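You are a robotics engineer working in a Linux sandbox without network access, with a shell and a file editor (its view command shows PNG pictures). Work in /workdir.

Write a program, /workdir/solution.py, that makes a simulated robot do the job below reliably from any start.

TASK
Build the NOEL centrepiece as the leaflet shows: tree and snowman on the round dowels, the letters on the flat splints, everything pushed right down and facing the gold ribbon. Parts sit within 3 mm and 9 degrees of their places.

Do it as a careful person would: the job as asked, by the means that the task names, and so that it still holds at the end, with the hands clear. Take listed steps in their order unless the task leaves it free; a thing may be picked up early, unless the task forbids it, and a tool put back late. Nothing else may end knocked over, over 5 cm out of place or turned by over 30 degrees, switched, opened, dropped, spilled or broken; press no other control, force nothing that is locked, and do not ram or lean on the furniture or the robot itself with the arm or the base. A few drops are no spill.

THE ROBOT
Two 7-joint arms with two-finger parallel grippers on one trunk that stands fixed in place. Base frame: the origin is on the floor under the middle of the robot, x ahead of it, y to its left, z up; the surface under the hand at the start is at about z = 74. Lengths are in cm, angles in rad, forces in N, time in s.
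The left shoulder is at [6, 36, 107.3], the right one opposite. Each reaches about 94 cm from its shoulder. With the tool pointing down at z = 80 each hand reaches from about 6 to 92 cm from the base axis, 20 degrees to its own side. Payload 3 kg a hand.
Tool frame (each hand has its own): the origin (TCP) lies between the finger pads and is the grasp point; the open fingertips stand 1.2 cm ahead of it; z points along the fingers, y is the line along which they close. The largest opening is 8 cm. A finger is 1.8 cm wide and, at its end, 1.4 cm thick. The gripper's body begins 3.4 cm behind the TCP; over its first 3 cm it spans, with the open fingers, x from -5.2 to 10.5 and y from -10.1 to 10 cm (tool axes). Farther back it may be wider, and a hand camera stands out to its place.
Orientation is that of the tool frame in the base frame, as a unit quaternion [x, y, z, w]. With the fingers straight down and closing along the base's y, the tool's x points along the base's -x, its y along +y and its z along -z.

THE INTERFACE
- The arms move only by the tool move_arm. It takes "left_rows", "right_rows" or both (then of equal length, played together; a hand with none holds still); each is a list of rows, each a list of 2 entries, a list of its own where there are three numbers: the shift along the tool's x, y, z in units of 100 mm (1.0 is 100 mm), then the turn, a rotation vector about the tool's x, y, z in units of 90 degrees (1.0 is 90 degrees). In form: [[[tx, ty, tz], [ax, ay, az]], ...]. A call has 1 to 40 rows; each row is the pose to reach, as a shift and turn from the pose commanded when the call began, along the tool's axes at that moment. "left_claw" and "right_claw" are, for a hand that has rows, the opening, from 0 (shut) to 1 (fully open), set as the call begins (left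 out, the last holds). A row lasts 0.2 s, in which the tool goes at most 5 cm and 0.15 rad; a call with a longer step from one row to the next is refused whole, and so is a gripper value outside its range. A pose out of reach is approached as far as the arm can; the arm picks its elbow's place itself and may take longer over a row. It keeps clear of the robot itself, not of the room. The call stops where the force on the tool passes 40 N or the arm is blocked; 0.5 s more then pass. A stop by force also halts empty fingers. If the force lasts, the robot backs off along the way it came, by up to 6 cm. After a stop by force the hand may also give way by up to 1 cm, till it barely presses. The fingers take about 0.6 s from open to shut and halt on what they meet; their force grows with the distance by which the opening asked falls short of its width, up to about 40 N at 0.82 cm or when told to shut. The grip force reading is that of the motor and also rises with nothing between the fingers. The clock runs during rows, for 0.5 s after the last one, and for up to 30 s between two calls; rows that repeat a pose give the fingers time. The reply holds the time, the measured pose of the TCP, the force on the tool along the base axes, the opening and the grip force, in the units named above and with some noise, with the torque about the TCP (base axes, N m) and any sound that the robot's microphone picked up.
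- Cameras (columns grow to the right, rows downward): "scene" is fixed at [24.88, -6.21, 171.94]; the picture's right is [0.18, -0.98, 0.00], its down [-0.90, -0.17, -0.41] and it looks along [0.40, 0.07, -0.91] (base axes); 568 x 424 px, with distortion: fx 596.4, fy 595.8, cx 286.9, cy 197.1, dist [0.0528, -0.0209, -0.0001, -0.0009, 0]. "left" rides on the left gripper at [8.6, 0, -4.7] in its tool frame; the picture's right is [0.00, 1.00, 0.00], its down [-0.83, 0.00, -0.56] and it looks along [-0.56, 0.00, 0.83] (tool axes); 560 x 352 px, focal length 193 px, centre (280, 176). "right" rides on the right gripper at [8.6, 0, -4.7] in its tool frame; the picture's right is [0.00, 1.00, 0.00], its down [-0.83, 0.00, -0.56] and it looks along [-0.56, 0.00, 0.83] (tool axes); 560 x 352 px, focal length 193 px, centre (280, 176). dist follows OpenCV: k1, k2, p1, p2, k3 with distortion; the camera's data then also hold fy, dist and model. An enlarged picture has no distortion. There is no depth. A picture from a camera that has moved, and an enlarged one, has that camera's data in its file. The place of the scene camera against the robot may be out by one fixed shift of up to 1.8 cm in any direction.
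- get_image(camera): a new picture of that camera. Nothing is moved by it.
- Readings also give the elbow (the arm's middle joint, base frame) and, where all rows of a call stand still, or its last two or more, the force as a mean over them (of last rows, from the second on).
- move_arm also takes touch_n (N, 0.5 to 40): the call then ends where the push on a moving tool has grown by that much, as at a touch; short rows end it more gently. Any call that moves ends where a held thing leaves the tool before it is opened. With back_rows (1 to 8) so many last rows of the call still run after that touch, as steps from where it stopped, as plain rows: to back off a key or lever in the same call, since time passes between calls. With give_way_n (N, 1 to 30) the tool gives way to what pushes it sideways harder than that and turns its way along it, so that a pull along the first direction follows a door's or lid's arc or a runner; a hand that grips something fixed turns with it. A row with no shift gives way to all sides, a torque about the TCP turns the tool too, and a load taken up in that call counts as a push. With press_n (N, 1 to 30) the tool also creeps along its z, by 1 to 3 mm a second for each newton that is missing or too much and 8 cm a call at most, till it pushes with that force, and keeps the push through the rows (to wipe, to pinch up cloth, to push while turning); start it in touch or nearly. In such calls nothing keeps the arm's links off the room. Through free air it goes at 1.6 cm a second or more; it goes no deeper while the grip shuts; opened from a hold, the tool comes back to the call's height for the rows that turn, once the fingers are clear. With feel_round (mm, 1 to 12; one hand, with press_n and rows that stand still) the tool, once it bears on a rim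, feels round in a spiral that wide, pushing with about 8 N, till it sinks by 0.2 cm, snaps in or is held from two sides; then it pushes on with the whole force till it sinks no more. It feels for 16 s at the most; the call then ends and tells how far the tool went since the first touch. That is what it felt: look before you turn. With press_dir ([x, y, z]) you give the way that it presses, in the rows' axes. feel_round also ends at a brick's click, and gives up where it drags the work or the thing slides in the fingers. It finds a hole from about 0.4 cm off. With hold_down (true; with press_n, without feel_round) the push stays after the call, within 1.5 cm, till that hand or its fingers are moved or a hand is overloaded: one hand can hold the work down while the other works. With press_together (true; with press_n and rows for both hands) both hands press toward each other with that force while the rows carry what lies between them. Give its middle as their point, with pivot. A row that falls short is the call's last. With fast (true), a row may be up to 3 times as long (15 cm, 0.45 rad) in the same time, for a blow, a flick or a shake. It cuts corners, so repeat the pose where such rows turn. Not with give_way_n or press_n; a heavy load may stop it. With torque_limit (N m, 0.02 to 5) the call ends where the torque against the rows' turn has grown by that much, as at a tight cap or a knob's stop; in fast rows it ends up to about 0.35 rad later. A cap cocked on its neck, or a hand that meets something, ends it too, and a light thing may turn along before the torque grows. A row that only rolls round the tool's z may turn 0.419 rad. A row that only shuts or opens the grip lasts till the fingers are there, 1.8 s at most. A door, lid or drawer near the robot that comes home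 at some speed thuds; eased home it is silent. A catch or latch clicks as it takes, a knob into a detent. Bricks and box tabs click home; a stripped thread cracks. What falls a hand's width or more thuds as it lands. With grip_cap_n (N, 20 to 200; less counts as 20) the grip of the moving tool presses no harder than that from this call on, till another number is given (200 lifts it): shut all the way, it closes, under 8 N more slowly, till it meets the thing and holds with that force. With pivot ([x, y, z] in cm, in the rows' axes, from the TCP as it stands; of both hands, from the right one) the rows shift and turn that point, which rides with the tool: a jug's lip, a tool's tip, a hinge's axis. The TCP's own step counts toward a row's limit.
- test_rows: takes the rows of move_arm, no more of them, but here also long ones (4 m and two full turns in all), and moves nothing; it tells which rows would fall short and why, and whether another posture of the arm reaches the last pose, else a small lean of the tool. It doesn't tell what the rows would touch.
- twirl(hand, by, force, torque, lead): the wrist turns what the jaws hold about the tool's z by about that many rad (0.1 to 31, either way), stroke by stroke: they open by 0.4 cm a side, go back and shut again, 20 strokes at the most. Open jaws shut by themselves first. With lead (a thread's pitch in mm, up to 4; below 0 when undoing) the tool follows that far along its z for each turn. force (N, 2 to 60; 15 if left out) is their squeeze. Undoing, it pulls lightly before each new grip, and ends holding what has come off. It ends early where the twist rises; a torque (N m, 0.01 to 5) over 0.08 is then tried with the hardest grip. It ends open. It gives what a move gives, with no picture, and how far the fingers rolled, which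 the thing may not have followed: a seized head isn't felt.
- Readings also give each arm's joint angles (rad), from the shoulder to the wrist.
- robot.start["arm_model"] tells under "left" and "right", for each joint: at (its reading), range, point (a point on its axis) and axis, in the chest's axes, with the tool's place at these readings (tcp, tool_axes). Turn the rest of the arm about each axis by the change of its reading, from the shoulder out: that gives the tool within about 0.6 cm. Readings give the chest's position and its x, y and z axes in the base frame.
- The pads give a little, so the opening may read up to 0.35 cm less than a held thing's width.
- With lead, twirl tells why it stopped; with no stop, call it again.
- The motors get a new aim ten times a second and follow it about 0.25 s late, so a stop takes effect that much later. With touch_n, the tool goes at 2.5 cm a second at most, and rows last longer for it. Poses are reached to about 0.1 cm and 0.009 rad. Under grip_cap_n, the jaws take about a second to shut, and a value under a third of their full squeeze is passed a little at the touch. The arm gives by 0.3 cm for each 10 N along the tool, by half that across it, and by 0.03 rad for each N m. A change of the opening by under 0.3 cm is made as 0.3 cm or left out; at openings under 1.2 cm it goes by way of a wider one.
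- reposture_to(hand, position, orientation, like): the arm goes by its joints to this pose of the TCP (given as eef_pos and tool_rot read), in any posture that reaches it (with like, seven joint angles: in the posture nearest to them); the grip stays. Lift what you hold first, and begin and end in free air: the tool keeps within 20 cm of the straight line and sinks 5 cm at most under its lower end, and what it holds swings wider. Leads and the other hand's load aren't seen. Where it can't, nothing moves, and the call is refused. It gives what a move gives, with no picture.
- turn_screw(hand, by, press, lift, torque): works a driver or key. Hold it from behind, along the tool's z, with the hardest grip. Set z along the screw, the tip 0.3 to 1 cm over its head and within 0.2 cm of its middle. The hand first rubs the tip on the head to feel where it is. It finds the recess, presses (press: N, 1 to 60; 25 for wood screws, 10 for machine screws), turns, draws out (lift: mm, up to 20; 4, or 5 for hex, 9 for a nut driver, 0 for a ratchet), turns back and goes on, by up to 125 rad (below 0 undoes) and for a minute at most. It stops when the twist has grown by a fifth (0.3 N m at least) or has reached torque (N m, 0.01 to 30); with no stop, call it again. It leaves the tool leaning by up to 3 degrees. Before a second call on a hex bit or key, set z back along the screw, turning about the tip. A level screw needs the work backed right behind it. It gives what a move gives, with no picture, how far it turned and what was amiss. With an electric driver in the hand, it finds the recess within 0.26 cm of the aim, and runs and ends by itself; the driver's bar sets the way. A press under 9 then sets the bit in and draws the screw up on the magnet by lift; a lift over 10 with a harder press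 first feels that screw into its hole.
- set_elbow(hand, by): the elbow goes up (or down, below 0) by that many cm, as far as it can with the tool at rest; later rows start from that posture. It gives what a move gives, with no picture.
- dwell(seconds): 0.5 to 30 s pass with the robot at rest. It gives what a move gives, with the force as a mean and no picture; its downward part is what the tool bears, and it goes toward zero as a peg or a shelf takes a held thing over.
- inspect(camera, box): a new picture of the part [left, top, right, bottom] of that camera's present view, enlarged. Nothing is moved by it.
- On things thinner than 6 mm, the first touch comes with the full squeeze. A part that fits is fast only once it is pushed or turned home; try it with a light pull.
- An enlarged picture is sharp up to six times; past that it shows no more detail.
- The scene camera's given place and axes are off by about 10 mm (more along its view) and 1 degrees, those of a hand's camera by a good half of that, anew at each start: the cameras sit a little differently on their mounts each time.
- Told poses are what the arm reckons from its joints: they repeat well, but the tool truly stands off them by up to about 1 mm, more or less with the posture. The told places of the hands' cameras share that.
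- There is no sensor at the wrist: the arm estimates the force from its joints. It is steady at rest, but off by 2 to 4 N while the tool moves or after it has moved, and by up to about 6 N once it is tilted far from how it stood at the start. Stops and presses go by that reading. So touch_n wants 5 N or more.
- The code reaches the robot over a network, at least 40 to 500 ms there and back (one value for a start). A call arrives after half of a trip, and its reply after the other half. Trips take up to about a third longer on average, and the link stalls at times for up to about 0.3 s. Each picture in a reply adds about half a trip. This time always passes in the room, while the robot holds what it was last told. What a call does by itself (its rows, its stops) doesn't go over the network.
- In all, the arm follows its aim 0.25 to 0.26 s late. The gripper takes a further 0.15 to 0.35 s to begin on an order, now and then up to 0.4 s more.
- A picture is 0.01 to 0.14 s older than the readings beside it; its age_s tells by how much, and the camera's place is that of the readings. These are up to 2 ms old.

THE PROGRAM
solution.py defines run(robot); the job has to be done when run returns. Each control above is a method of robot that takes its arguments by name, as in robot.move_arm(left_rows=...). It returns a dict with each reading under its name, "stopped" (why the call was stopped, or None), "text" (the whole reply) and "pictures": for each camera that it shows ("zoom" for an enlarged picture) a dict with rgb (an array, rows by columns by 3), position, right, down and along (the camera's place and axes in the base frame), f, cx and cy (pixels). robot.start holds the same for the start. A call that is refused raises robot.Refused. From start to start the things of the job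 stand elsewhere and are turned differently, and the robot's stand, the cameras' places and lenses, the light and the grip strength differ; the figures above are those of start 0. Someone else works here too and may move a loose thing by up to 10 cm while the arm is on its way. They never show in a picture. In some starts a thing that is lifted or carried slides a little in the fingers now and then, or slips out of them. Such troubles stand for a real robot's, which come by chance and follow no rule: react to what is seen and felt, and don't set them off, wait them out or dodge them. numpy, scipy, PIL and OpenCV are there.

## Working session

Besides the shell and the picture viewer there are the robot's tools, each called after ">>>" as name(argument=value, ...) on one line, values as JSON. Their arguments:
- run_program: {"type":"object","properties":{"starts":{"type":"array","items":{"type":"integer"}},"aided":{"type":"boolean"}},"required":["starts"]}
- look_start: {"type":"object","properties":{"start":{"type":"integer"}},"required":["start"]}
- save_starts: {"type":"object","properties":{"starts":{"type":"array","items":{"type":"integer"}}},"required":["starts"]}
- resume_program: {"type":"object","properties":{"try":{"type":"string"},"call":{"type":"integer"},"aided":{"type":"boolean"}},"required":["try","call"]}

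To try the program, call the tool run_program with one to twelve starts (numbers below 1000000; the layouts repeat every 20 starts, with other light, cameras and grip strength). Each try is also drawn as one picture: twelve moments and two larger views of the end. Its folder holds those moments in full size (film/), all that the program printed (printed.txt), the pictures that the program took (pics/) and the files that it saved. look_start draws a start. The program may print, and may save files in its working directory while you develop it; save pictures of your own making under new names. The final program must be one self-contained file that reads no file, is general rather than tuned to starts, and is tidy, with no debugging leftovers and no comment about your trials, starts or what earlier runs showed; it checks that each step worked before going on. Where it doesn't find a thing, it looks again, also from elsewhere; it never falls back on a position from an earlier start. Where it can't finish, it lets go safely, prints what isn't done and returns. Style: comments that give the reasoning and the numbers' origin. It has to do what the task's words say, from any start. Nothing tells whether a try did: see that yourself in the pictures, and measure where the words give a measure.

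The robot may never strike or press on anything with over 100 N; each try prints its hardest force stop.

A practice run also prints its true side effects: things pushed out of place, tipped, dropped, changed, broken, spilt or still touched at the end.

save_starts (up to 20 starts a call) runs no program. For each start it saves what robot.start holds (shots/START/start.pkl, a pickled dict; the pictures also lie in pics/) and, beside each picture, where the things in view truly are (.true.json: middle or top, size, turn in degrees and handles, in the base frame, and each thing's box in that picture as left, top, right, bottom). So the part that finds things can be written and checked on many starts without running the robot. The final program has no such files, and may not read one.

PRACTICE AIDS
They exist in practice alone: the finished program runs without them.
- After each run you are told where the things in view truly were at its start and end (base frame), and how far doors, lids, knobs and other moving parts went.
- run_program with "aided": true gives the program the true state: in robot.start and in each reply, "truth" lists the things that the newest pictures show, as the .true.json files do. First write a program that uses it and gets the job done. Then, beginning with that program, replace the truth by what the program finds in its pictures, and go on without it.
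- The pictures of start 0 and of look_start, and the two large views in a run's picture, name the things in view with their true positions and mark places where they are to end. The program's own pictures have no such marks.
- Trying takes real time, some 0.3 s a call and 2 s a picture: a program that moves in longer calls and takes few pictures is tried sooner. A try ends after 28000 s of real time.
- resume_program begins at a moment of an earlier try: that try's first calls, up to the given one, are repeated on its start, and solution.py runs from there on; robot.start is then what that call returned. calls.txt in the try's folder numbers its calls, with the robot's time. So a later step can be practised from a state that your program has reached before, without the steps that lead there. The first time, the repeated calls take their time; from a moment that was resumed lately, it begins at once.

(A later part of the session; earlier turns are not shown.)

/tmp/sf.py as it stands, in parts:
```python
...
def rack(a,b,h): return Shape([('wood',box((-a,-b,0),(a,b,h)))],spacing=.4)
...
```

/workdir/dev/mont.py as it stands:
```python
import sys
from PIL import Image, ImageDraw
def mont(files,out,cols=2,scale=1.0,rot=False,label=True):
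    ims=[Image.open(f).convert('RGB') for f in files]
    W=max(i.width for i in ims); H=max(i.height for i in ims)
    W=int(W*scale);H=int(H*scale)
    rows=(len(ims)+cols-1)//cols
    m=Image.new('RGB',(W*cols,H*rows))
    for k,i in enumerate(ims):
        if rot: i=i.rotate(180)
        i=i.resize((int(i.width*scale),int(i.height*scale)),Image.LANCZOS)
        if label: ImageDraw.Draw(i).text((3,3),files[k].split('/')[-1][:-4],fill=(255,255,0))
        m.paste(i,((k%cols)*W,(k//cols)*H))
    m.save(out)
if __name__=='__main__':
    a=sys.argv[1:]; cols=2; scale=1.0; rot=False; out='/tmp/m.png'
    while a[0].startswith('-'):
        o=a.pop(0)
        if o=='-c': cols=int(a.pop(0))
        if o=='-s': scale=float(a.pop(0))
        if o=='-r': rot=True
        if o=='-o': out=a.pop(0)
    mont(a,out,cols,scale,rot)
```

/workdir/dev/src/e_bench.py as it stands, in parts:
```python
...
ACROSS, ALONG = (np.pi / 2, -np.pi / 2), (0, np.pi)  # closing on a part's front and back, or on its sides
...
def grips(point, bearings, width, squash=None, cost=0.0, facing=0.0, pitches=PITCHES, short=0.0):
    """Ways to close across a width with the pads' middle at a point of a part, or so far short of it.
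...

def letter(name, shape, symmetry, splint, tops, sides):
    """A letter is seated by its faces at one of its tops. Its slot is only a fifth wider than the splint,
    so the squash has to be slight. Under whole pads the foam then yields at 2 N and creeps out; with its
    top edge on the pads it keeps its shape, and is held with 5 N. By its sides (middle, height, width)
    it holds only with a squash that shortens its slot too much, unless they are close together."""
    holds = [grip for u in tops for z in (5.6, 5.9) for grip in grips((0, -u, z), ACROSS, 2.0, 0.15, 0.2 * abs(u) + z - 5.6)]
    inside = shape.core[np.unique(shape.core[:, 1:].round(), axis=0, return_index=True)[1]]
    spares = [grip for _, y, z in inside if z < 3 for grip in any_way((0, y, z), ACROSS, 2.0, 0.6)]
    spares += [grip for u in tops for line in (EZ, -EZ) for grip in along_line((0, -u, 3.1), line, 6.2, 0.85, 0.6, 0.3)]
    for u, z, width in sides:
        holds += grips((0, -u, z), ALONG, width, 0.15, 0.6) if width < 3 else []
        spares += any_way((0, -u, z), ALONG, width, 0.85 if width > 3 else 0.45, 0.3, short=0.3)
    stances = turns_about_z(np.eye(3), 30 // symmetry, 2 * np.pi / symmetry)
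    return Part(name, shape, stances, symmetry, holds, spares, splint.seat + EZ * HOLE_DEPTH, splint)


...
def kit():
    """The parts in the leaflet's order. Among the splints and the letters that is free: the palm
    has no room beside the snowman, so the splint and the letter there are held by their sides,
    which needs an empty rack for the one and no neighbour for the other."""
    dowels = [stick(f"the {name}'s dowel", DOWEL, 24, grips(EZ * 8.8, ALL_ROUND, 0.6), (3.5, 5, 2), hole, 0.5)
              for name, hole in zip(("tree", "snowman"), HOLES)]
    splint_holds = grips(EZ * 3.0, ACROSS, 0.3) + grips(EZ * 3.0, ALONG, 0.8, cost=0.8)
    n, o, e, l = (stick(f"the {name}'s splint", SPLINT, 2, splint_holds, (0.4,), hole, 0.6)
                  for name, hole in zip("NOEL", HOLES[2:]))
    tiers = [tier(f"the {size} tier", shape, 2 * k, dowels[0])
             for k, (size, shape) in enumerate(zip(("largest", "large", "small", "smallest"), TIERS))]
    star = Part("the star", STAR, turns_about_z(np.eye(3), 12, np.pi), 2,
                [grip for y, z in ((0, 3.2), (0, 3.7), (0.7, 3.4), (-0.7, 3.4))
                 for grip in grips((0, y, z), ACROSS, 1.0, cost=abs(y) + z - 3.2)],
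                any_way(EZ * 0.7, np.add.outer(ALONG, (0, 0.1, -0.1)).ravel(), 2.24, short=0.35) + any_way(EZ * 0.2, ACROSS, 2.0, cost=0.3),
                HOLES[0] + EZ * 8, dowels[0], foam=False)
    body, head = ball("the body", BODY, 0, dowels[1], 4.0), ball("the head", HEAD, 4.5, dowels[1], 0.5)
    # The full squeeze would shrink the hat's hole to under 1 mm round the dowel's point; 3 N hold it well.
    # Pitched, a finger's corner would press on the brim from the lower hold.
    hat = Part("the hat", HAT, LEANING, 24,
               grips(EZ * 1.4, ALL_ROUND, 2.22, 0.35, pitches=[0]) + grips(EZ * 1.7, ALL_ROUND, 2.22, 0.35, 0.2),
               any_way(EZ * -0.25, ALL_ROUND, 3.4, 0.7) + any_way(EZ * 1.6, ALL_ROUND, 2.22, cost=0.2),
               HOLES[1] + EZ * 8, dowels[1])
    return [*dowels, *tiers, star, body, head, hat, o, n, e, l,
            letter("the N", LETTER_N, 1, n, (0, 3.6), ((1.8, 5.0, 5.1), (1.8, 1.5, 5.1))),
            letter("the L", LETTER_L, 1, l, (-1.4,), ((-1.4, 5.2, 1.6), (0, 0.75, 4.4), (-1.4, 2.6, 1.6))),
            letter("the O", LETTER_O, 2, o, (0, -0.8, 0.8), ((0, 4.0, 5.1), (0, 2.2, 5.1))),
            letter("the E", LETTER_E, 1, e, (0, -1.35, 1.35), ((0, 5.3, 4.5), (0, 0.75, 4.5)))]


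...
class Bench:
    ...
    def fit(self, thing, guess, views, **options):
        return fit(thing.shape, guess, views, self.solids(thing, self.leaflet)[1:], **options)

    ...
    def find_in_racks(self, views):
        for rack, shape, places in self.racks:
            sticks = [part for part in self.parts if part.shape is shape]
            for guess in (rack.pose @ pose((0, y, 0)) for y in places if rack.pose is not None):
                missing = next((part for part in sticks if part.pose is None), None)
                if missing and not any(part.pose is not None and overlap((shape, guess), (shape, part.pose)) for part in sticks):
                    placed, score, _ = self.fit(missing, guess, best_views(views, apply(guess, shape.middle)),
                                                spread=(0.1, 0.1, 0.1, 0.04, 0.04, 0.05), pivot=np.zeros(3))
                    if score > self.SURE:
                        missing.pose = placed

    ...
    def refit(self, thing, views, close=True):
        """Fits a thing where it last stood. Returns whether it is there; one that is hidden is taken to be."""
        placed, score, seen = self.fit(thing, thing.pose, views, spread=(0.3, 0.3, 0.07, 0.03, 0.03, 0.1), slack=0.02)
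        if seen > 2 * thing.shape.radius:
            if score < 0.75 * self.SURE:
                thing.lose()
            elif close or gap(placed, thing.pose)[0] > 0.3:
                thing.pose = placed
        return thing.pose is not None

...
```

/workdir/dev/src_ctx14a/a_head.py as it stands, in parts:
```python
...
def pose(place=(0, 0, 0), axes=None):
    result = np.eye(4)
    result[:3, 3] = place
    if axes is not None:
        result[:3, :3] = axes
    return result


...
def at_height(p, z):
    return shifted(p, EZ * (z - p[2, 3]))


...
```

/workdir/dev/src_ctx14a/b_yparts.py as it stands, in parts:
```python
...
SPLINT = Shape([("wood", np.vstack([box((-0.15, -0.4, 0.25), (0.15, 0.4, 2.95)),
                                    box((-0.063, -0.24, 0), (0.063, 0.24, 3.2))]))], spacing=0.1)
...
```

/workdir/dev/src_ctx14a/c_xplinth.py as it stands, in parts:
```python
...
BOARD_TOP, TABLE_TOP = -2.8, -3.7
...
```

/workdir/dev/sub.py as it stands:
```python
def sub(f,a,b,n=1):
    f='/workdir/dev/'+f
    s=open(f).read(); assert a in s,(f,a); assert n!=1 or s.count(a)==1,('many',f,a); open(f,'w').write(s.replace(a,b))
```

```bash
cd /workdir/dev; cp -r src src_ctx15a; cat > e.py <<'E'
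from sub import sub
sub('src/e_bench.py','''            for guess in (rack.pose @ pose((0, y, 0)) for y in places if rack.pose is not None):
''','''            # The sticks stand on the board, whose height is known better than a rack's.
            level = self.frame[2, 3] + BOARD_TOP
            for guess in (at_height(rack.pose, level) @ pose((0, y, 0)) for y in places if rack.pose is not None):
''')
sub('src/e_bench.py','spread=(0.1, 0.1, 0.1, 0.04, 0.04, 0.05), pivot=np.zeros(3))','spread=(0.1, 0.1, 0.02, 0.04, 0.04, 0.05), pivot=np.zeros(3))')
sub('src/e_bench.py','''        placed, score, seen = self.fit(thing, thing.pose, views, spread=(0.3, 0.3, 0.07, 0.03, 0.03, 0.1), slack=0.02)
''','''        # One picture can't tell how far off a splint is, so that stays near the place that several gave it.
        shifts = (0.1, 0.1, 0.1) if thing.shape is SPLINT else (0.3, 0.3, 0.07)
        placed, score, seen = self.fit(thing, thing.pose, views, spread=(*shifts, 0.03, 0.03, 0.1), slack=0.02)
''')
sub('src/e_bench.py','''    holds = [grip for u in tops for z in (5.6, 5.9) for grip in grips((0, -u, z), ACROSS, 2.0, 0.15, 0.2 * abs(u) + z - 5.6)]
''','''    # The camera has the freest view from the L's end of the row, or from the front.
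    holds = [grip for u, z, (bearing, cost) in itertools.product(tops, (5.6, 5.9), zip(ACROSS, (0, 0.5)))
             for grip in grips((0, -u, z), [bearing], 2.0, 0.15, cost + 0.2 * abs(u) + z - 5.6)]
''')
sub('src/e_bench.py','grips((0, -u, z), ALONG, width, 0.15, 0.6) if','grips((0, -u, z), ALONG, width, 0.15, 0.6, 0.5) if')
E
python3 e.py; grep -n "BOARD_TOP\|TABLE_TOP" src/b_yparts.py src/c_xplinth.py | head; grep -h "PICK the [NOEL] " ../runs/05[47]*/log.txt | awk '{print $5,$8}' | sort | awk '{a[$1]=a[$1]" "$2} END{for(k in a)print k,a[k]}'
```

```text
src/c_xplinth.py:9:BOARD_TOP, TABLE_TOP = -2.8, -3.7
src/c_xplinth.py:10:PLINTH = Shape([("white", box((-6.2, -12.8, BOARD_TOP), (6.2, 12.8, 0)))], spacing=0.5)
src/c_xplinth.py:12:BOARD = Shape([("dark", box((-12, -38, TABLE_TOP - 3), (18, 38, BOARD_TOP)))]
src/c_xplinth.py:13:              + [("wood", box((4.0 * s, 10.2 * t, BOARD_TOP), (7.2 * s, 13.8 * t, BOARD_TOP + 0.95)))
N  0.56 0.69 0.77 0.79 0.99 1.40 1.51 1.53 1.60 1.65 1.65 1.92 1.93 1.93 1.94 1.96 1.99 2.09 2.14 2.32 2.72 2.87 3.54 3.87
O  0.68 0.74 0.78 0.85 0.86 0.89 0.92 0.93 0.93 0.93 0.99 1.01 1.01 1.11 1.14 1.18
E  0.26 0.50 0.51 0.58 0.72 0.74 0.85 0.88 0.89 0.93 0.95 0.99 1.01 1.01 1.06 1.15 1.21 1.27 1.35 1.60 1.62 1.72 1.88
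L  0.91 1.00 1.05 1.25 1.32 1.36 1.36 1.38 1.41 1.41 1.47 1.47 1.50 1.51 1.67 1.67 1.69 1.86 2.09 2.15 2.37 2.49 3.02
```

```bash
cd /workdir/dev; cat > e.py <<'E'
from sub import sub
sub('src/e_bench.py','''    # The camera has the freest view from the L's end of the row, or from the front.
    holds = [grip for u, z, (bearing, cost) in itertools.product(tops, (5.6, 5.9), zip(ACROSS, (0, 0.5)))
''','''    holds = [grip for u, z, (bearing, cost) in itertools.product(tops, (5.6, 5.9), zip(ACROSS, (0, hidden)))
''')
sub('src/e_bench.py','def letter(name, shape, symmetry, splint, tops, sides):','def letter(name, shape, symmetry, splint, tops, sides, hidden=0.0):')
sub('src/e_bench.py','''shortens its slot too much, unless they are close together."""''','''shortens its slot too much, unless they are close together.
    Hidden is the cost of a camera on its left, where a neighbour may be in the way."""''')
sub('src/e_bench.py','((0, 5.3, 4.5), (0, 0.75, 4.5)))]','((0, 5.3, 4.5), (0, 0.75, 4.5)), 0.6)]')
E
python3 e.py; ./build.sh hook_log.py && echo ok
```

```text
ok
```

>>> run_program(starts=[105,106,107,108,109,110,111,112])

```text
start 105: the program ran to its end; ended at 1992 s after 1578 calls; force stops 0; side effects: none; picture: runs/058_start105/film.png
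truly, at the start (base frame, cm): round bamboo dowel middle [54.1, 28.9, 80.4], turned -90.0 degrees; round bamboo dowel middle [54.1, 25.0, 80.4], turned -90.0 degrees; largest green tree tier middle [45.8, 19.0, 75.9], turned -90.0 degrees; large green tree tier middle [55.8, 39.1, 75.6], turned -83.0 degrees; small green tree tier middle [36.5, 38.5, 75.8], turned -12.0 degrees; smallest green tree tier middle [37.5, 20.4, 75.9], turned 84.0 degrees; gold tree star middle [54.2, 17.0, 77.1], turned -90.0 degrees; snowman body middle [54.0, -11.1, 77.1], turned 20.0 degrees; snowman head middle [53.9, -35.3, 76.6], turned 39.0 degrees; black snowman hat middle [45.7, -35.3, 75.9], turned -113.0 degrees; red letter n middle [44.8, -29.3, 78.0], turned -90.0 degrees; red letter o middle [36.3, -20.3, 78.0], turned -90.0 degrees; red letter e middle [39.8, -35.9, 78.0], turned -83.0 degrees; red letter l middle [42.8, -21.4, 78.0], turned -121.0 degrees; centrepiece leaflet middle [71.4, 4.7, 87.3], turned -92.0 degrees; centrepiece work board middle [43.8, 0.0, 75.6], turned -90.0 degrees
truly, at the end (base frame, cm): flat bamboo splint middle [37.3, -9.0, 77.2], turned 90.0 degrees; largest green tree tier middle [43.4, 7.3, 78.7], turned -116.0 degrees; large green tree tier middle [43.4, 7.3, 80.7], turned 169.0 degrees; small green tree tier middle [43.4, 7.3, 82.7], turned -150.0 degrees; smallest green tree tier middle [43.4, 7.3, 84.7], turned 91.0 degrees; gold tree star middle [43.4, 7.3, 87.9], turned -89.0 degrees; snowman body middle [43.5, -7.1, 79.9], turned -90.0 degrees; snowman head middle [42.9, -7.1, 83.9], turned -90.0 degrees; black snowman hat middle [43.5, -7.1, 86.7], turned 110.0 degrees; red letter n middle [37.2, 8.9, 80.8], turned -90.0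 degrees; red letter o middle [37.2, 2.6, 80.8], turned -92.0 degrees; red letter e middle [37.2, -3.4, 80.8], turned -90.0 degrees; red letter l middle [37.2, -9.1, 80.8], turned -90.0 degrees
the E: stopped in row 4 (right hand): the held thing left the tool; the commanded pose is now the measured one
The centrepiece is built.

start 106: the program ran to its end; ended at 1534 s after 1466 calls; force stops 0; side effects: none; picture: runs/058_start106/film.png
truly, at the start (base frame, cm): round bamboo dowel middle [59.1, 18.9, 80.4], turned -90.0 degrees; round bamboo dowel middle [59.1, 15.0, 80.4], turned -90.0 degrees; flat bamboo splint middle [39.3, 21.8, 76.5], turned -90.0 degrees; flat bamboo splint middle [39.3, 19.2, 76.5], turned -90.0 degrees; flat bamboo splint middle [39.3, 16.6, 76.5], turned -90.0 degrees; flat bamboo splint middle [39.3, 14.0, 76.5], turned -90.0 degrees; largest green tree tier middle [50.8, 9.0, 75.9], turned -90.0 degrees; large green tree tier middle [46.0, 18.2, 75.9], turned -90.0 degrees; small green tree tier middle [34.9, 22.7, 75.9], turned -46.0 degrees; smallest green tree tier middle [45.3, 12.4, 75.9], turned 108.0 degrees; gold tree star middle [59.2, 7.0, 77.1], turned -90.0 degrees; snowman body middle [59.2, -26.5, 77.1], turned -90.0 degrees; snowman head middle [46.8, -36.8, 76.6], turned 67.0 degrees; black snowman hat middle [62.1, -35.4, 75.9], turned -19.0 degrees; red letter n middle [53.0, -41.4, 78.0], turned 78.0 degrees; red letter o middle [43.6, -29.0, 78.0], turned 34.0 degrees
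truly, at the end (base frame, cm): flat bamboo splint middle [42.3, -19.1, 77.2], turned 90.0 degrees; largest green tree tier middle [48.4, -2.8, 78.7], turned -112.0 degrees; large green tree tier middle [48.4, -2.8, 80.7], turned -136.0 degrees; small green tree tier middle [48.4, -2.8, 82.7], turned 56.0 degrees; smallest green tree tier middle [48.4, -2.8, 84.7], turned 89.0 degrees; gold tree star middle [48.4, -2.8, 87.9], turned -91.0 degrees; snowman body middle [48.5, -17.2, 79.9], turned -90.0 degrees; snowman head middle [47.9, -17.2, 83.9], turned -93.0 degrees; black snowman hat middle [48.4, -17.2, 86.7], turned -112.0 degrees; red letter n middle [42.2, -1.2, 80.8], turned -90.0 degrees; red letter o middle [42.3, -7.4, 80.8], turned 89.0 degrees; red letter e middle [42.2, -13.5, 80.8], turned -90.0 degrees; red letter l middle [42.3, -19.1, 80.8], turned -90.0 degrees
The centrepiece is built.

start 107: the program ran to its end; ended at 2209 s after 1640 calls; force stops 0; side effects: none; picture: runs/058_start107/film.png
truly, at the start (base frame, cm): round bamboo dowel middle [54.1, 23.9, 80.4], turned -90.0 degrees; round bamboo dowel middle [54.1, 20.0, 80.4], turned -90.0 degrees; flat bamboo splint middle [34.3, 26.8, 76.5], turned -90.0 degrees; flat bamboo splint middle [34.3, 24.2, 76.5], turned -90.0 degrees; flat bamboo splint middle [34.3, 21.6, 76.5], turned -90.0 degrees; flat bamboo splint middle [34.3, 19.0, 76.5], turned -90.0 degrees; largest green tree tier middle [45.8, 14.0, 75.9], turned -90.0 degrees; large green tree tier middle [41.7, 25.4, 75.9], turned 173.0 degrees; small green tree tier middle [32.7, 34.2, 75.5], turned -129.0 degrees; smallest green tree tier middle [37.6, 16.3, 75.9], turned 170.0 degrees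; gold tree star middle [54.2, 12.0, 77.1], turned -90.0 degrees; snowman body middle [66.1, -31.5, 76.2], turned -68.0 degrees; snowman head middle [53.6, -29.5, 76.6], turned -90.0 degrees; black snowman hat middle [35.1, -33.6, 75.9], turned -22.0 degrees; red letter n middle [47.4, -38.6, 78.0], turned 26.0 degrees; red letter o middle [36.3, -25.4, 78.0], turned -90.0 degrees
truly, at the end (base frame, cm): flat bamboo splint middle [37.2, -14.0, 77.2], turned 90.0 degrees; largest green tree tier middle [43.3, 2.3, 78.7], turned -125.0 degrees; large green tree tier middle [43.3, 2.3, 80.7], turned 155.0 degrees; small green tree tier middle [43.3, 2.3, 82.7], turned 161.0 degrees; smallest green tree tier middle [43.3, 2.3, 84.7], turned 136.0 degrees; gold tree star middle [43.3, 2.3, 87.9], turned -89.0 degrees; snowman body middle [43.4, -12.1, 79.9], turned -90.0 degrees; snowman head middle [42.8, -12.1, 83.9], turned -90.0 degrees; black snowman hat middle [43.4, -12.1, 86.7], turned -169.0 degrees; red letter n middle [37.2, 3.9, 80.8], turned -90.0 degrees; red letter o middle [37.2, -2.4, 80.8], turned 89.0 degrees; red letter e middle [37.2, -8.4, 80.8], turned -90.0 degrees; red letter l middle [37.2, -14.1, 80.8], turned -90.0 degrees
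the hat: it is not in the hand
The centrepiece is built.

start 108: the program ran to its end; ended at 1860 s after 1405 calls; force stops 0; side effects: none; picture: runs/058_start108/film.png
truly, at the start (base frame, cm): round bamboo dowel middle [64.1, 33.9, 80.4], turned -90.0 degrees; round bamboo dowel middle [64.1, 30.0, 80.4], turned -90.0 degrees; flat bamboo splint middle [44.3, 36.8, 76.5], turned -90.0 degrees; flat bamboo splint middle [44.3, 34.2, 76.5], turned -90.0 degrees; flat bamboo splint middle [44.3, 31.6, 76.5], turned -90.0 degrees; flat bamboo splint middle [44.3, 29.0, 76.5], turned -90.0 degrees; largest green tree tier middle [55.8, 24.0, 75.9], turned -90.0 degrees; large green tree tier middle [37.6, 37.6, 75.6], turned -125.0 degrees; small green tree tier middle [50.5, 37.4, 75.9], turned -5.0 degrees; smallest green tree tier middle [48.7, 28.5, 75.9], turned -139.0 degrees; gold tree star middle [63.8, 0.1, 77.1], turned -12.0 degrees; snowman body middle [62.9, -11.2, 77.1], turned -11.0 degrees; snowman head middle [68.8, -24.7, 76.6], turned 114.0 degrees; black snowman hat middle [47.2, -30.6, 75.9], turned 18.0 degrees; red letter n middle [61.0, -30.3, 78.0], turned 162.0 degrees; red letter o middle [46.3, -15.3, 78.0], turned -90.0 degrees
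truly, at the end (base frame, cm): flat bamboo splint middle [47.2, -4.1, 77.2], turned 90.0 degrees; largest green tree tier middle [53.3, 12.2, 78.7], turned -120.0 degrees; large green tree tier middle [53.3, 12.2, 80.7], turned 60.0 degrees; small green tree tier middle [53.3, 12.2, 82.7], turned -30.0 degrees; smallest green tree tier middle [53.3, 12.1, 84.7], turned 163.0 degrees; gold tree star middle [53.3, 12.2, 87.9], turned -89.0 degrees; snowman body middle [53.4, -2.2, 79.9], turned -90.0 degrees; snowman head middle [52.9, -2.2, 83.9], turned -90.0 degrees; black snowman hat middle [53.4, -2.2, 86.7], turned 36.0 degrees; red letter n middle [47.2, 13.8, 80.8], turned -89.0 degrees; red letter o middle [47.2, 7.5, 80.8], turned -90.0 degrees; red letter e middle [47.3, 1.5, 80.8], turned -90.0 degrees; red letter l middle [47.2, -4.2, 80.8], turned -90.0 degrees
The centrepiece is built.

start 109: the program ran to its end; ended at 1902 s after 1568 calls; force stops 0; side effects: none; picture: runs/058_start109/film.png
truly, at the start (base frame, cm): round bamboo dowel middle [59.1, 18.9, 80.4], turned -90.0 degrees; round bamboo dowel middle [59.3, 15.1, 80.4], turned -90.0 degrees; flat bamboo splint middle [39.3, 19.2, 76.5], turned -90.0 degrees; flat bamboo splint middle [39.3, 16.6, 76.5], turned -90.0 degrees; flat bamboo splint middle [39.3, 14.0, 76.5], turned -90.0 degrees; largest green tree tier middle [50.8, 9.0, 75.9], turned -90.0 degrees; large green tree tier middle [33.2, 23.6, 75.7], turned 72.0 degrees; small green tree tier middle [33.3, 2.4, 75.8], turned 25.0 degrees; smallest green tree tier middle [42.8, 8.8, 75.9], turned -90.0 degrees; gold tree star middle [59.2, 7.0, 77.1], turned -90.0 degrees; snowman body middle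 [60.1, -20.2, 77.1], turned 91.0 degrees; snowman head middle [63.7, -40.8, 76.6], turned 2.0 degrees; black snowman hat middle [43.3, -38.2, 75.9], turned 43.0 degrees; red letter n middle [51.1, -35.2, 78.0], turned -178.0 degrees; red letter o middle [37.4, -30.9, 78.0], turned 178.0 degrees; red letter e middle [36.1, -41.3, 78.0], turned -66.0 degrees
truly, at the end (base frame, cm): flat bamboo splint middle [42.3, -19.1, 77.2], turned 90.0 degrees; largest green tree tier middle [48.3, -2.8, 78.7], turned -114.0 degrees; large green tree tier middle [48.3, -2.8, 80.7], turned -37.0 degrees; small green tree tier middle [48.3, -2.8, 82.7], turned 68.0 degrees; smallest green tree tier middle [48.3, -2.8, 84.7], turned -76.0 degrees; gold tree star middle [48.3, -2.8, 87.9], turned -90.0 degrees; snowman body middle [48.4, -17.2, 79.9], turned -90.0 degrees; snowman head middle [47.9, -17.2, 83.9], turned -93.0 degrees; black snowman hat middle [48.4, -17.2, 86.7], turned 42.0 degrees; red letter n middle [42.1, -1.2, 80.8], turned -90.0 degrees; red letter o middle [42.2, -7.5, 80.8], turned 89.0 degrees; red letter e middle [42.2, -13.5, 80.8], turned -90.0 degrees; red letter l middle [42.3, -19.2, 80.8], turned -90.0 degrees
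the body: it is not in the hand
the head: it is turned
The centrepiece is built.

start 110: the program ran to its end; ended at 1888 s after 1483 calls; force stops 0; side effects: none; picture: runs/058_start110/film.png
truly, at the start (base frame, cm): round bamboo dowel middle [64.1, 33.9, 80.4], turned -90.0 degrees; round bamboo dowel middle [64.3, 30.1, 80.4], turned -90.0 degrees; largest green tree tier middle [55.8, 24.0, 75.9], turned -90.0 degrees; large green tree tier middle [40.2, 31.9, 75.9], turned 99.0 degrees; small green tree tier middle [41.0, 10.5, 75.9], turned -95.0 degrees; smallest green tree tier middle [48.7, 28.8, 75.9], turned -75.0 degrees; gold tree star middle [71.2, 27.4, 76.2], turned 59.0 degrees; snowman body middle [75.4, -25.0, 76.2], turned 8.0 degrees; snowman head middle [63.7, -19.5, 76.6], turned -90.0 degrees; black snowman hat middle [61.3, -27.9, 75.9], turned 154.0 degrees; red letter n middle [53.3, -24.5, 78.0], turned 94.0 degrees; red letter o middle [46.3, -15.3, 78.0], turned -90.0 degrees; red letter e middle [44.7, -22.7, 78.0], turned 147.0 degrees; red letter l middle [50.9, -16.9, 78.0], turned 17.0 degrees; centrepiece leaflet middle [82.6, 2.1, 87.3], turned -89.0 degrees; white foam plinth middle [50.8, 5.0, 76.3], turned -90.0 degrees
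truly, at the end (base frame, cm): flat bamboo splint middle [47.2, -4.0, 77.2], turned 90.0 degrees; largest green tree tier middle [53.4, 12.2, 78.7], turned -121.0 degrees; large green tree tier middle [53.4, 12.2, 80.7], turned 25.0 degrees; small green tree tier middle [53.4, 12.2, 82.7], turned -152.0 degrees; smallest green tree tier middle [53.4, 12.2, 84.7], turned -120.0 degrees; gold tree star middle [53.4, 12.2, 87.9], turned -91.0 degrees; snowman body middle [53.4, -2.1, 79.9], turned -90.0 degrees; snowman head middle [52.9, -2.1, 83.9], turned -90.0 degrees; black snowman hat middle [53.4, -2.1, 86.7], turned 110.0 degrees; red letter n middle [47.2, 13.9, 80.8], turned -90.0 degrees; red letter o middle [47.3, 7.6, 80.8], turned -90.0 degrees; red letter e middle [47.2, 1.6, 80.8], turned -90.0 degrees; red letter l middle [47.2, -4.0, 80.8], turned -90.0 degrees
The centrepiece is built.

start 111: the program ran to its end; ended at 1880 s after 1251 calls; force stops 0; side effects: none; picture: runs/058_start111/film.png
truly, at the start (base frame, cm): round bamboo dowel middle [59.1, 28.9, 80.4], turned -90.0 degrees; round bamboo dowel middle [59.3, 25.1, 80.4], turned -90.0 degrees; flat bamboo splint middle [39.3, 31.8, 76.5], turned -90.0 degrees; flat bamboo splint middle [39.3, 29.2, 76.5], turned -90.0 degrees; flat bamboo splint middle [39.3, 26.6, 76.5], turned -90.0 degrees; flat bamboo splint middle [39.3, 24.0, 76.5], turned -90.0 degrees; largest green tree tier middle [50.8, 19.0, 75.9], turned -90.0 degrees; large green tree tier middle [34.9, 16.2, 75.9], turned 63.0 degrees; small green tree tier middle [62.8, 33.5, 75.9], turned -44.0 degrees; smallest green tree tier middle [47.0, 24.6, 75.9], turned 89.0 degrees; gold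 tree star middle [59.2, 17.0, 77.1], turned -90.0 degrees; snowman body middle [57.9, -12.0, 77.1], turned 65.0 degrees; snowman head middle [59.4, -25.1, 76.6], turned -146.0 degrees; black snowman hat middle [60.7, -31.1, 75.9], turned -90.0 degrees; red letter n middle [49.8, -29.4, 78.0], turned -90.0 degrees; red letter o middle [45.2, -21.0, 78.0], turned -26.0 degrees
truly, at the end (base frame, cm): round bamboo dowel middle [48.4, -7.1, 81.0], turned -135.0 degrees; round bamboo dowel middle [48.4, 7.2, 81.0], turned -105.0 degrees; flat bamboo splint middle [39.3, 31.8, 76.5], turned -90.0 degrees; flat bamboo splint middle [39.3, 29.2, 76.5], turned -90.0 degrees; flat bamboo splint middle [39.3, 26.6, 76.5], turned -90.0 degrees; flat bamboo splint middle [39.3, 24.0, 76.5], turned -90.0 degrees; largest green tree tier middle [48.4, 7.2, 78.7], turned -102.0 degrees; large green tree tier middle [48.4, 7.2, 80.7], turned 63.0 degrees; small green tree tier middle [48.3, 7.2, 82.7], turned -47.0 degrees; smallest green tree tier middle [48.3, 7.2, 84.7], turned 61.0 degrees; gold tree star middle [48.3, 7.2, 87.9], turned -89.0 degrees; snowman body middle [48.4, -7.1, 79.9], turned -94.0 degrees; snowman head middle [53.5, -26.0, 76.5], turned 37.0 degrees; black snowman hat middle [60.7, -31.1, 75.9], turned -89.0 degrees; red letter n middle [49.8, -29.4, 78.0], turned -90.0 degrees; red letter o middle [45.2, -21.0, 78.0], turned -26.0 degrees
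the large tier: the fingers have no room
the head: it has moved
Not done: the head, the hat, the O's splint, the N's splint, the E's splint, the L's splint, the N, the L, the O, the E

start 112: the program ran to its end; ended at 1658 s after 1557 calls; force stops 0; side effects: none; picture: runs/058_start112/film.png
truly, at the start (base frame, cm): round bamboo dowel middle [64.1, 33.9, 80.4], turned -90.0 degrees; round bamboo dowel middle [64.1, 30.0, 80.4], turned -90.0 degrees; largest green tree tier middle [55.8, 24.0, 75.9], turned -90.0 degrees; large green tree tier middle [50.0, 30.6, 75.9], turned 171.0 degrees; small green tree tier middle [64.1, 41.1, 75.9], turned 153.0 degrees; smallest green tree tier middle [47.8, 23.8, 75.9], turned -90.0 degrees; gold tree star middle [64.2, 22.0, 77.1], turned -90.0 degrees; snowman body middle [62.3, -8.5, 77.1], turned 4.0 degrees; snowman head middle [51.0, -30.8, 76.6], turned -79.0 degrees; black snowman hat middle [67.6, -27.3, 75.9], turned -20.0 degrees; red letter n middle [53.4, -22.8, 78.0], turned 71.0 degrees; red letter o middle [43.1, -15.9, 78.0], turned 149.0 degrees; red letter e middle [42.2, -31.3, 78.0], turned 168.0 degrees; red letter l middle [53.4, -16.3, 78.0], turned -123.0 degrees; white foam plinth middle [50.8, 5.0, 76.3], turned -90.0 degrees; centrepiece leaflet middle [84.0, 3.6, 87.3], turned -96.0 degrees
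truly, at the end (base frame, cm): largest green tree tier middle [53.4, 12.1, 78.7], turned -108.0 degrees; large green tree tier middle [53.3, 12.1, 80.7], turned 150.0 degrees; small green tree tier middle [53.3, 12.1, 82.7], turned 124.0 degrees; smallest green tree tier middle [53.3, 12.1, 84.7], turned -45.0 degrees; gold tree star middle [53.3, 12.1, 87.9], turned -90.0 degrees; snowman body middle [53.4, -2.3, 79.9], turned -90.0 degrees; snowman head middle [52.8, -2.3, 83.9], turned -87.0 degrees; black snowman hat middle [53.4, -2.2, 86.7], turned 9.0 degrees; red letter n middle [47.2, 13.8, 80.8], turned -90.0 degrees; red letter o middle [47.2, 7.5, 80.8], turned -90.0 degrees; red letter e middle [47.2, 1.5, 80.8], turned -90.0 degrees; red letter l middle [47.2, -4.2, 80.8], turned -90.0 degrees
the large tier: it has moved
the O: stopped in row 9 (right hand): the held thing left the tool; the commanded pose is now the measured one
The centrepiece is built.
```

```bash
cd /workdir; awk '/BUILD 8/{f=1} f' runs/058_start111/log.txt | grep -v "  test" | cut -c1-230 | head -50; ls runs/058_start111/ov | tail -32 | tr '\n' ' '; cat dev/src/c_wsearch.py
```

```text
 611   758 == BUILD 8 the head
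 623   779   study the head (array([ 59.4, -25.1,  76.6]), 'up', array([ 0., -0.,  1.]), 'yaw -56') [76] sc 0.84 seen 84 d [ 0.03 -0.01  0.08] r [-0.1 -0.2 -0.5] n1
 624   779 PICK the head right cost 2.25 w 3.9 open 4.7 at [-0.  -0.   1.8] from [ 59.4 -25.1  76.6] yaw -11 to [48.3 -7.1 82.1] yaw 45 lean [-8.  8.] rise 0.00 q [ 0.4   0.36 -0.15  2.24  0.1   0.56  1.57]
 628   785    refit the head True [77] sc 0.89 seen 20 d [-0.01  0.03  0.01] r [0.5 1.  0.6] n1
 631   789    refit the head True [78] sc 0.88 seen 22 d [ 0.   -0.01 -0.02] r [-0.3  0.1  0.4] n1
 632   791    STOP row 3 (right hand): the held thing left the tool [] [59.7, -25.58, 76.9] [0.5, -0.3, -0.4]
 638   798    close 2.90 True 2.94 0.0
 648   810    refit the head False [79] sc 0.32 seen 22 d [-0.2   0.    0.01] r [0.1 0.2 4.2] n1
 648   810   MISHAP pick it has moved
 648   810   MISHAP pick it has moved
 648   810   MISHAP step it has moved
 678   840 find: missing [] found [('the head', [53.5, -25.8, 76.6], 41)] cpu 3
 690   864   study the head (array([ 53.5, -25.8,  76.5]), 'up', array([ 0.02, -0.64,  0.76]), 'yaw 136') [81] sc 0.83 seen 61 d [ 0.02 -0.01 -0.06] r [1.  0.1 0.2] n1
 690   864    planned in 13
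 690   864 DRAG the head [ 53.5  -25.79  76.54]
 693   887    refit the head True [82] sc 0.82 seen 13 d [-0.02 -0.04  0.02] r [0.  0.5 0.5] n1
 697   900    dragged to [ 55.25 -25.53  82.13] F [-0.4  0.9 -0.2]
 723   922 find: missing [] found [('the head', [53.5, -25.8, 76.5], 41)] cpu 3
 737   947   study the head (array([ 53.5, -25.8,  76.5]), 'up', array([ 0.02, -0.65,  0.76]), 'yaw 136') [84] sc 0.82 seen 61 d [ 0.02  0.01 -0.03] r [3.8 4.1 1.9] n1
 737   947    planned in 12
 737   947 DRAG the head [ 53.51 -25.81  76.55]
 740   967    refit the head True [85] sc 0.88 seen 15 d [-0.02  0.02  0.01] r [-0.2 -0.1  0. ] n1
 744   980    dragged to [ 55.21 -26.1   81.74] F [-1.  -0.5 -1.9]
 770  1004 find: missing [] found [('the head', [53.5, -25.8, 76.5], 42)] cpu 3
 782  1028   study the head (array([ 53.5, -25.8,  76.5]), 'up', array([ 0.02, -0.65,  0.76]), 'yaw 136') [87] sc 0.82 seen 61 d [ 0.02  0.02 -0.04] r [3.9 4.5 1.6] n1
 782  1028    planned in 12
 782  1028 DRAG the head [ 53.52 -25.79  76.53]
 785  1049    refit the head True [88] sc 0.86 seen 13 d [-0.05 -0.03  0.02] r [0.4 0.5 0.5] n1
 789  1063    dragged to [ 55.19 -25.66  82.25] F [ 0.2  1.4 -2.1]
 815  1086 find: missing [] found [('the head', [53.5, -25.8, 76.6], 42)] cpu 3
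 829  1111   study the head (array([ 53.5, -25.8,  76.5]), 'up', array([ 0.02, -0.65,  0.76]), 'yaw 136') [90] sc 0.83 seen 61 d [ 0.03  0.   -0.03] r [ 5.4 -2.3 -1. ] n1
 829  1111    planned in 13
 829  1111 DRAG the head [ 53.53 -25.8   76.54]
 832  1133    refit the head True [91] sc 0.84 seen 13 d [-0.04 -0.02  0.03] r [0.3 0.5 0.5] n1
 836  1146    dragged to [ 55.19 -25.59  82.12] F [-1.5  1.2 -0.5]
 862  1168 find: missing [] found [('the head', [53.5, -25.8, 76.5], 41)] cpu 3
 874  1192   study the head (array([ 53.5, -25.8,  76.5]), 'up', array([ 0.03, -0.64,  0.77]), 'yaw 136') [93] sc 0.82 seen 61 d [ 0.03  0.   -0.01] r [ 5. -2. -1.] n1
 874  1192    planned in 12
 874  1192 DRAG the head [ 53.54 -25.8   76.54]
 877  1211    refit the head True [94] sc 0.90 seen 15 d [-0.05  0.    0.01] r [ 0.1 -0.1 -0.5] n1
 881  1224    dragged to [ 55.23 -25.64  81.97] F [-0.6  1.   0.3]
 907  1248 find: missing [] found [('the head', [53.5, -25.8, 76.5], 41)] cpu 3
 921  1274   study the head (array([ 53.5, -25.8,  76.5]), 'up', array([ 0.01, -0.65,  0.76]), 'yaw 135') [96] sc 0.81 seen 61 d [ 0.01  0.02 -0.05] r [3.7 4.5 1.1] n1
 921  1274    planned in 13
 921  1274 DRAG the head [ 53.48 -25.8   76.53]
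 924  1297    refit the head True [97] sc 0.86 seen 16 d [ 0.   -0.03  0.04] r [-0.3  1.2  1. ] n1
 928  1310    dragged to [ 55.79 -25.54  81.8 ] F [-0.1  0.9 -1. ]
 954  1330 find: missing [] found [('the head', [53.5, -25.8, 76.5], 42)] cpu 3
 966  1354   study the head (array([ 53.5, -25.8,  76.5]), 'up', array([ 0.01, -0.65,  0.76]), 'yaw 135') [99] sc 0.83 seen 60 d [ 0.02  0.01 -0.05] r [4.2 4.  1.4] n1
 966  1354    planned in 13
100_refit_head.jpg 100_refit_head.pkl 101_find.pkl 102_study_head.jpg 102_study_head.pkl 103_refit_head.jpg 103_refit_head.pkl 104_find.pkl 105_study_head.jpg 105_study_head.pkl 106_refit_head.jpg 106_refit_head.pkl 107_find.pkl 108_study_head.jpg 108_study_head.pkl 109_refit_head.jpg 109_refit_head.pkl 110_find.pkl 111_study_head.jpg 111_study_head.pkl 112_refit_head.jpg 112_refit_head.pkl 113_find.pkl 114_study_head.jpg 114_study_head.pkl 115_refit_head.jpg 115_refit_head.pkl 116_find.pkl 117_study_head.jpg 117_study_head.pkl 118_refit_head.jpg 118_refit_head.pkl # ---------------------------------------------------------------- searching for a shape


def best_views(views, point, count=5):
    """The views that show a point largest."""
    return sorted((v for v in views if v.inside(v.project(point), 15) and v.scale(point) < v.f / 6),
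                  key=lambda v: -v.scale(point))[:count]


def turns_about_z(axes, count, span=2 * np.pi):
    return [turn(EZ * span * k / count) @ axes for k in range(count)]


def spiral(count):
    """Directions spread evenly from straight up to straight down, a golden angle apart."""
    heights, bearings = np.linspace(1, -1, count), 2.4 * np.arange(count)
    return np.c_[np.sqrt(1 - heights ** 2)[:, None] * np.c_[np.cos(bearings), np.sin(bearings)], heights]


def resting_sides(shape):
    """The normals of those sides of a shape's hull that have its weight over them."""
    hull, weight = Convex(shape.corners), shape.skin.mean(0)
    feet = weight - hull.normals * (hull.normals @ weight + hull.offsets)[:, None]
    return hull.normals[hull.distance(feet) < 1e-3]


def stances_on(downs, shape, symmetry):
    """The axes of a shape with any of these directions down, in turns that move its ends by 7 mm."""
    kept, stances = [], []
    for down in downs:
        if all(axes @ down @ other < 0.98 for other in kept for axes in turns_about_z(np.eye(3), symmetry)):
            kept.append(down)
            count = 1 if symmetry > 2 and abs(down[2]) > 0.99 else round(9 * shape.radius)
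            stances += turns_about_z(turn(swing(down, -EZ)), count)
    return stances


def painted_cells(paint, cells, views, cell, known):
    """Those ground cells near which most views agree that something of this paint stands, besides the known things."""
    standing = np.zeros(len(cells), bool)
    for height in (0.3, 1.0, 2.0):
        points, votes, seeing = cells + EZ * height, 0, 0
        for view in views:
            sees = view.inside(view.project(points))
            votes = votes + sees * view.paint_maps(paint)[0][view.nearest(points)] / 255
            seeing = seeing + sees
        index = np.flatnonzero((votes > 0.55 * seeing) & (votes > 1.2))
        for shape, placed in known:
            if shape.paint == paint:
                index = index[shape.distance(apply(inverse(placed), points[index])) > 0.25]
        standing[index] = True
    near = KDTree(cells[standing]).query(cells, distance_upper_bound=5 * cell)[0] if standing.any() else np.inf
    return cells[np.isfinite(near) & np.ones(len(cells), bool)]


def search(shape, stances, cells, views, count=6, tile=6.0):
    """The poses, among the stances (axes) set down on the cells, whose outlines lie best on
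    edges of the shape's paint. Within a tile the outline is taken to be the same."""
    found = []
    tiles = np.unique(cells[:, :2] // tile, axis=0, return_inverse=True)[1].ravel()
    for group in (cells[tiles == k] for k in np.unique(tiles)):
        centre = group.mean(0)
        chosen = best_views(views, centre + EZ)
        for axes in stances if len(chosen) > 1 else ():
            placed = shape.set_on(centre, axes)
            body = apply(placed, 0.8 * shape.skin[::max(len(shape.skin) // 12, 1)] + 0.2 * shape.middle)
            scores = []
            for view in chosen:
                index, _, points, _, normals = outline(shape, placed, view)
                keep = np.flatnonzero(shape.paints[index] == list(PAINTS).index(shape.paint))
                if len(keep) > 10:
                    keep = keep[np.linspace(0, len(keep) - 1, 48).astype(int)]
                    painted, edges = view.paint_maps(shape.paint)
                    directions = np.round(np.arctan2(normals[keep, 1], normals[keep, 0]) * 8 / np.pi).astype(int) % 8
                    shifts = (group - centre)[:, None]
                    scores.append(edges[(directions, *view.nearest(points[keep] + shifts))].mean(1)
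                                  * (0.3 + painted[view.nearest(body + shifts)].mean(1) / 255))
            if len(scores) > 1:
                score = np.sum(scores, 0) / (len(scores) + 0.3)
                found.append((score.max(), shifted(placed, group[score.argmax()] - centre)))
    kept = []
    for _, placed in sorted(found, key=lambda entry: -entry[0]):
        if all(np.linalg.norm(apply(placed, shape.middle) - apply(other, shape.middle)) > 0.8
               or gap(placed, other)[1] > 0.7 for other in kept):
            kept.append(placed)
            if len(kept) == count:
                break
    return kept


def best_turn(shape, placed, views, others, threaded):
    """A ball's outline says nothing of its turn, and most letters look the same upside down. Of the turns
    that keep the outline, this is the one that puts bores, slots, beads and nose on spots of their paints."""
    if shape.paint == "white":
        # Steps of 0.09 rad: upside down, the body has its buttons less than 0.2 rad from where they belong.
        pivot, spins = shape.pieces[0].middle, np.array(turns_about_z(turn(EZ * yaw_of(placed)), 72))
        choices = np.vstack([turn(swing(EZ, up)) @ spins for up in ([EZ] if threaded else spiral(1600))])
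    else:
        pivot = shape.middle
        choices = placed[:3, :3] @ [flip for flip in map(turn, (0 * EX, *np.pi * np.eye(3)))
                                    if shape.distance((shape.corners - pivot) @ flip + pivot).max() < 0.1]
    spots = [(paint, middle, normal, 0.35) for paint, middle, normal, _ in shape.marks]
    spots += [("orange", shape.pieces[1].middle, -EX, -0.2)] if shape is HEAD else []
    centre, ups = apply(placed, pivot), choices[:, 2, 2]
    score = 0.15 * len(views) * ((np.abs(ups) if shape is BODY else ups) > 0.995)  # most often it stands
    for view in views:
        scale, eye = view.scale(centre), view.camera[:3, 3]
        front = centre + shape.radius * unit(eye - centre)
        if any(other.hides(apply(inverse(where), eye), apply(inverse(where), front[None]))[0] for other, where in others):
            continue
        view = view.cut(view.project(centre[None]), 6 * scale)[0]
        fine, coarse = view.colours(0.05 * scale), view.colours(0.4 * scale)
        contrast = np.clip(np.linalg.norm(fine - coarse, axis=2) / (coarse.max(2) + 0.1) / 0.3 - 0.2, 0, 1)
        contrast *= fine.min(2) < coarse.min(2)
        free = np.ones(contrast.shape, np.uint8)  # a finger's edge would pass for a dark spot
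        for finger, where in in_the_way(view, shape):
            cv2.fillConvexPoly(free, cv2.convexHull(np.int32(view.project(apply(where, finger.corners)))), 0)
        free = cv2.distanceTransform(free, cv2.DIST_L2, 3) > 0.5 * scale
        for paint, middle, normal, facing in spots:
            shown = cv2.GaussianBlur(likeness(fine, list(PAINTS).index(paint)) * contrast, (0, 0), 0.15 * scale)
            pixels = view.nearest(centre + choices @ (middle - pivot))
            score = score + (choices @ normal @ unit(eye - centre) > facing) * free[pixels] * (2 * shown[pixels] - 0.15)
    return pose(centre, choices[score.argmax()]) @ pose(-pivot)
```

```bash
cd /workdir/dev; python3 mont.py -c 3 -s 0.6 ../runs/058_start111/ov/{078,079,081,082,084,085}_*.jpg; sed -n '630,640p;690,698p' ../runs/058_start111/calls.txt | cut -c1-200; awk '$1>=630 && $1<=698' ../runs/058_start111/log.txt | grep test | cut -c1-200
```

```text
630 789.4 s move_arm
631 789.5 s inspect
632 791.1 s move_arm
633 792.3 s dwell
634 793.5 s dwell
635 794.6 s dwell
636 795.8 s dwell
637 797.1 s dwell
638 798.3 s dwell
639 799.5 s dwell
640 800.6 s dwell
690 864.4 s inspect
691 880.8 s test_rows
692 886.6 s move_arm
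693 886.8 s inspect
694 890.2 s move_arm
695 894.3 s move_arm
696 897.5 s move_arm
697 899.6 s move_arm
698 901.0 s move_arm
```

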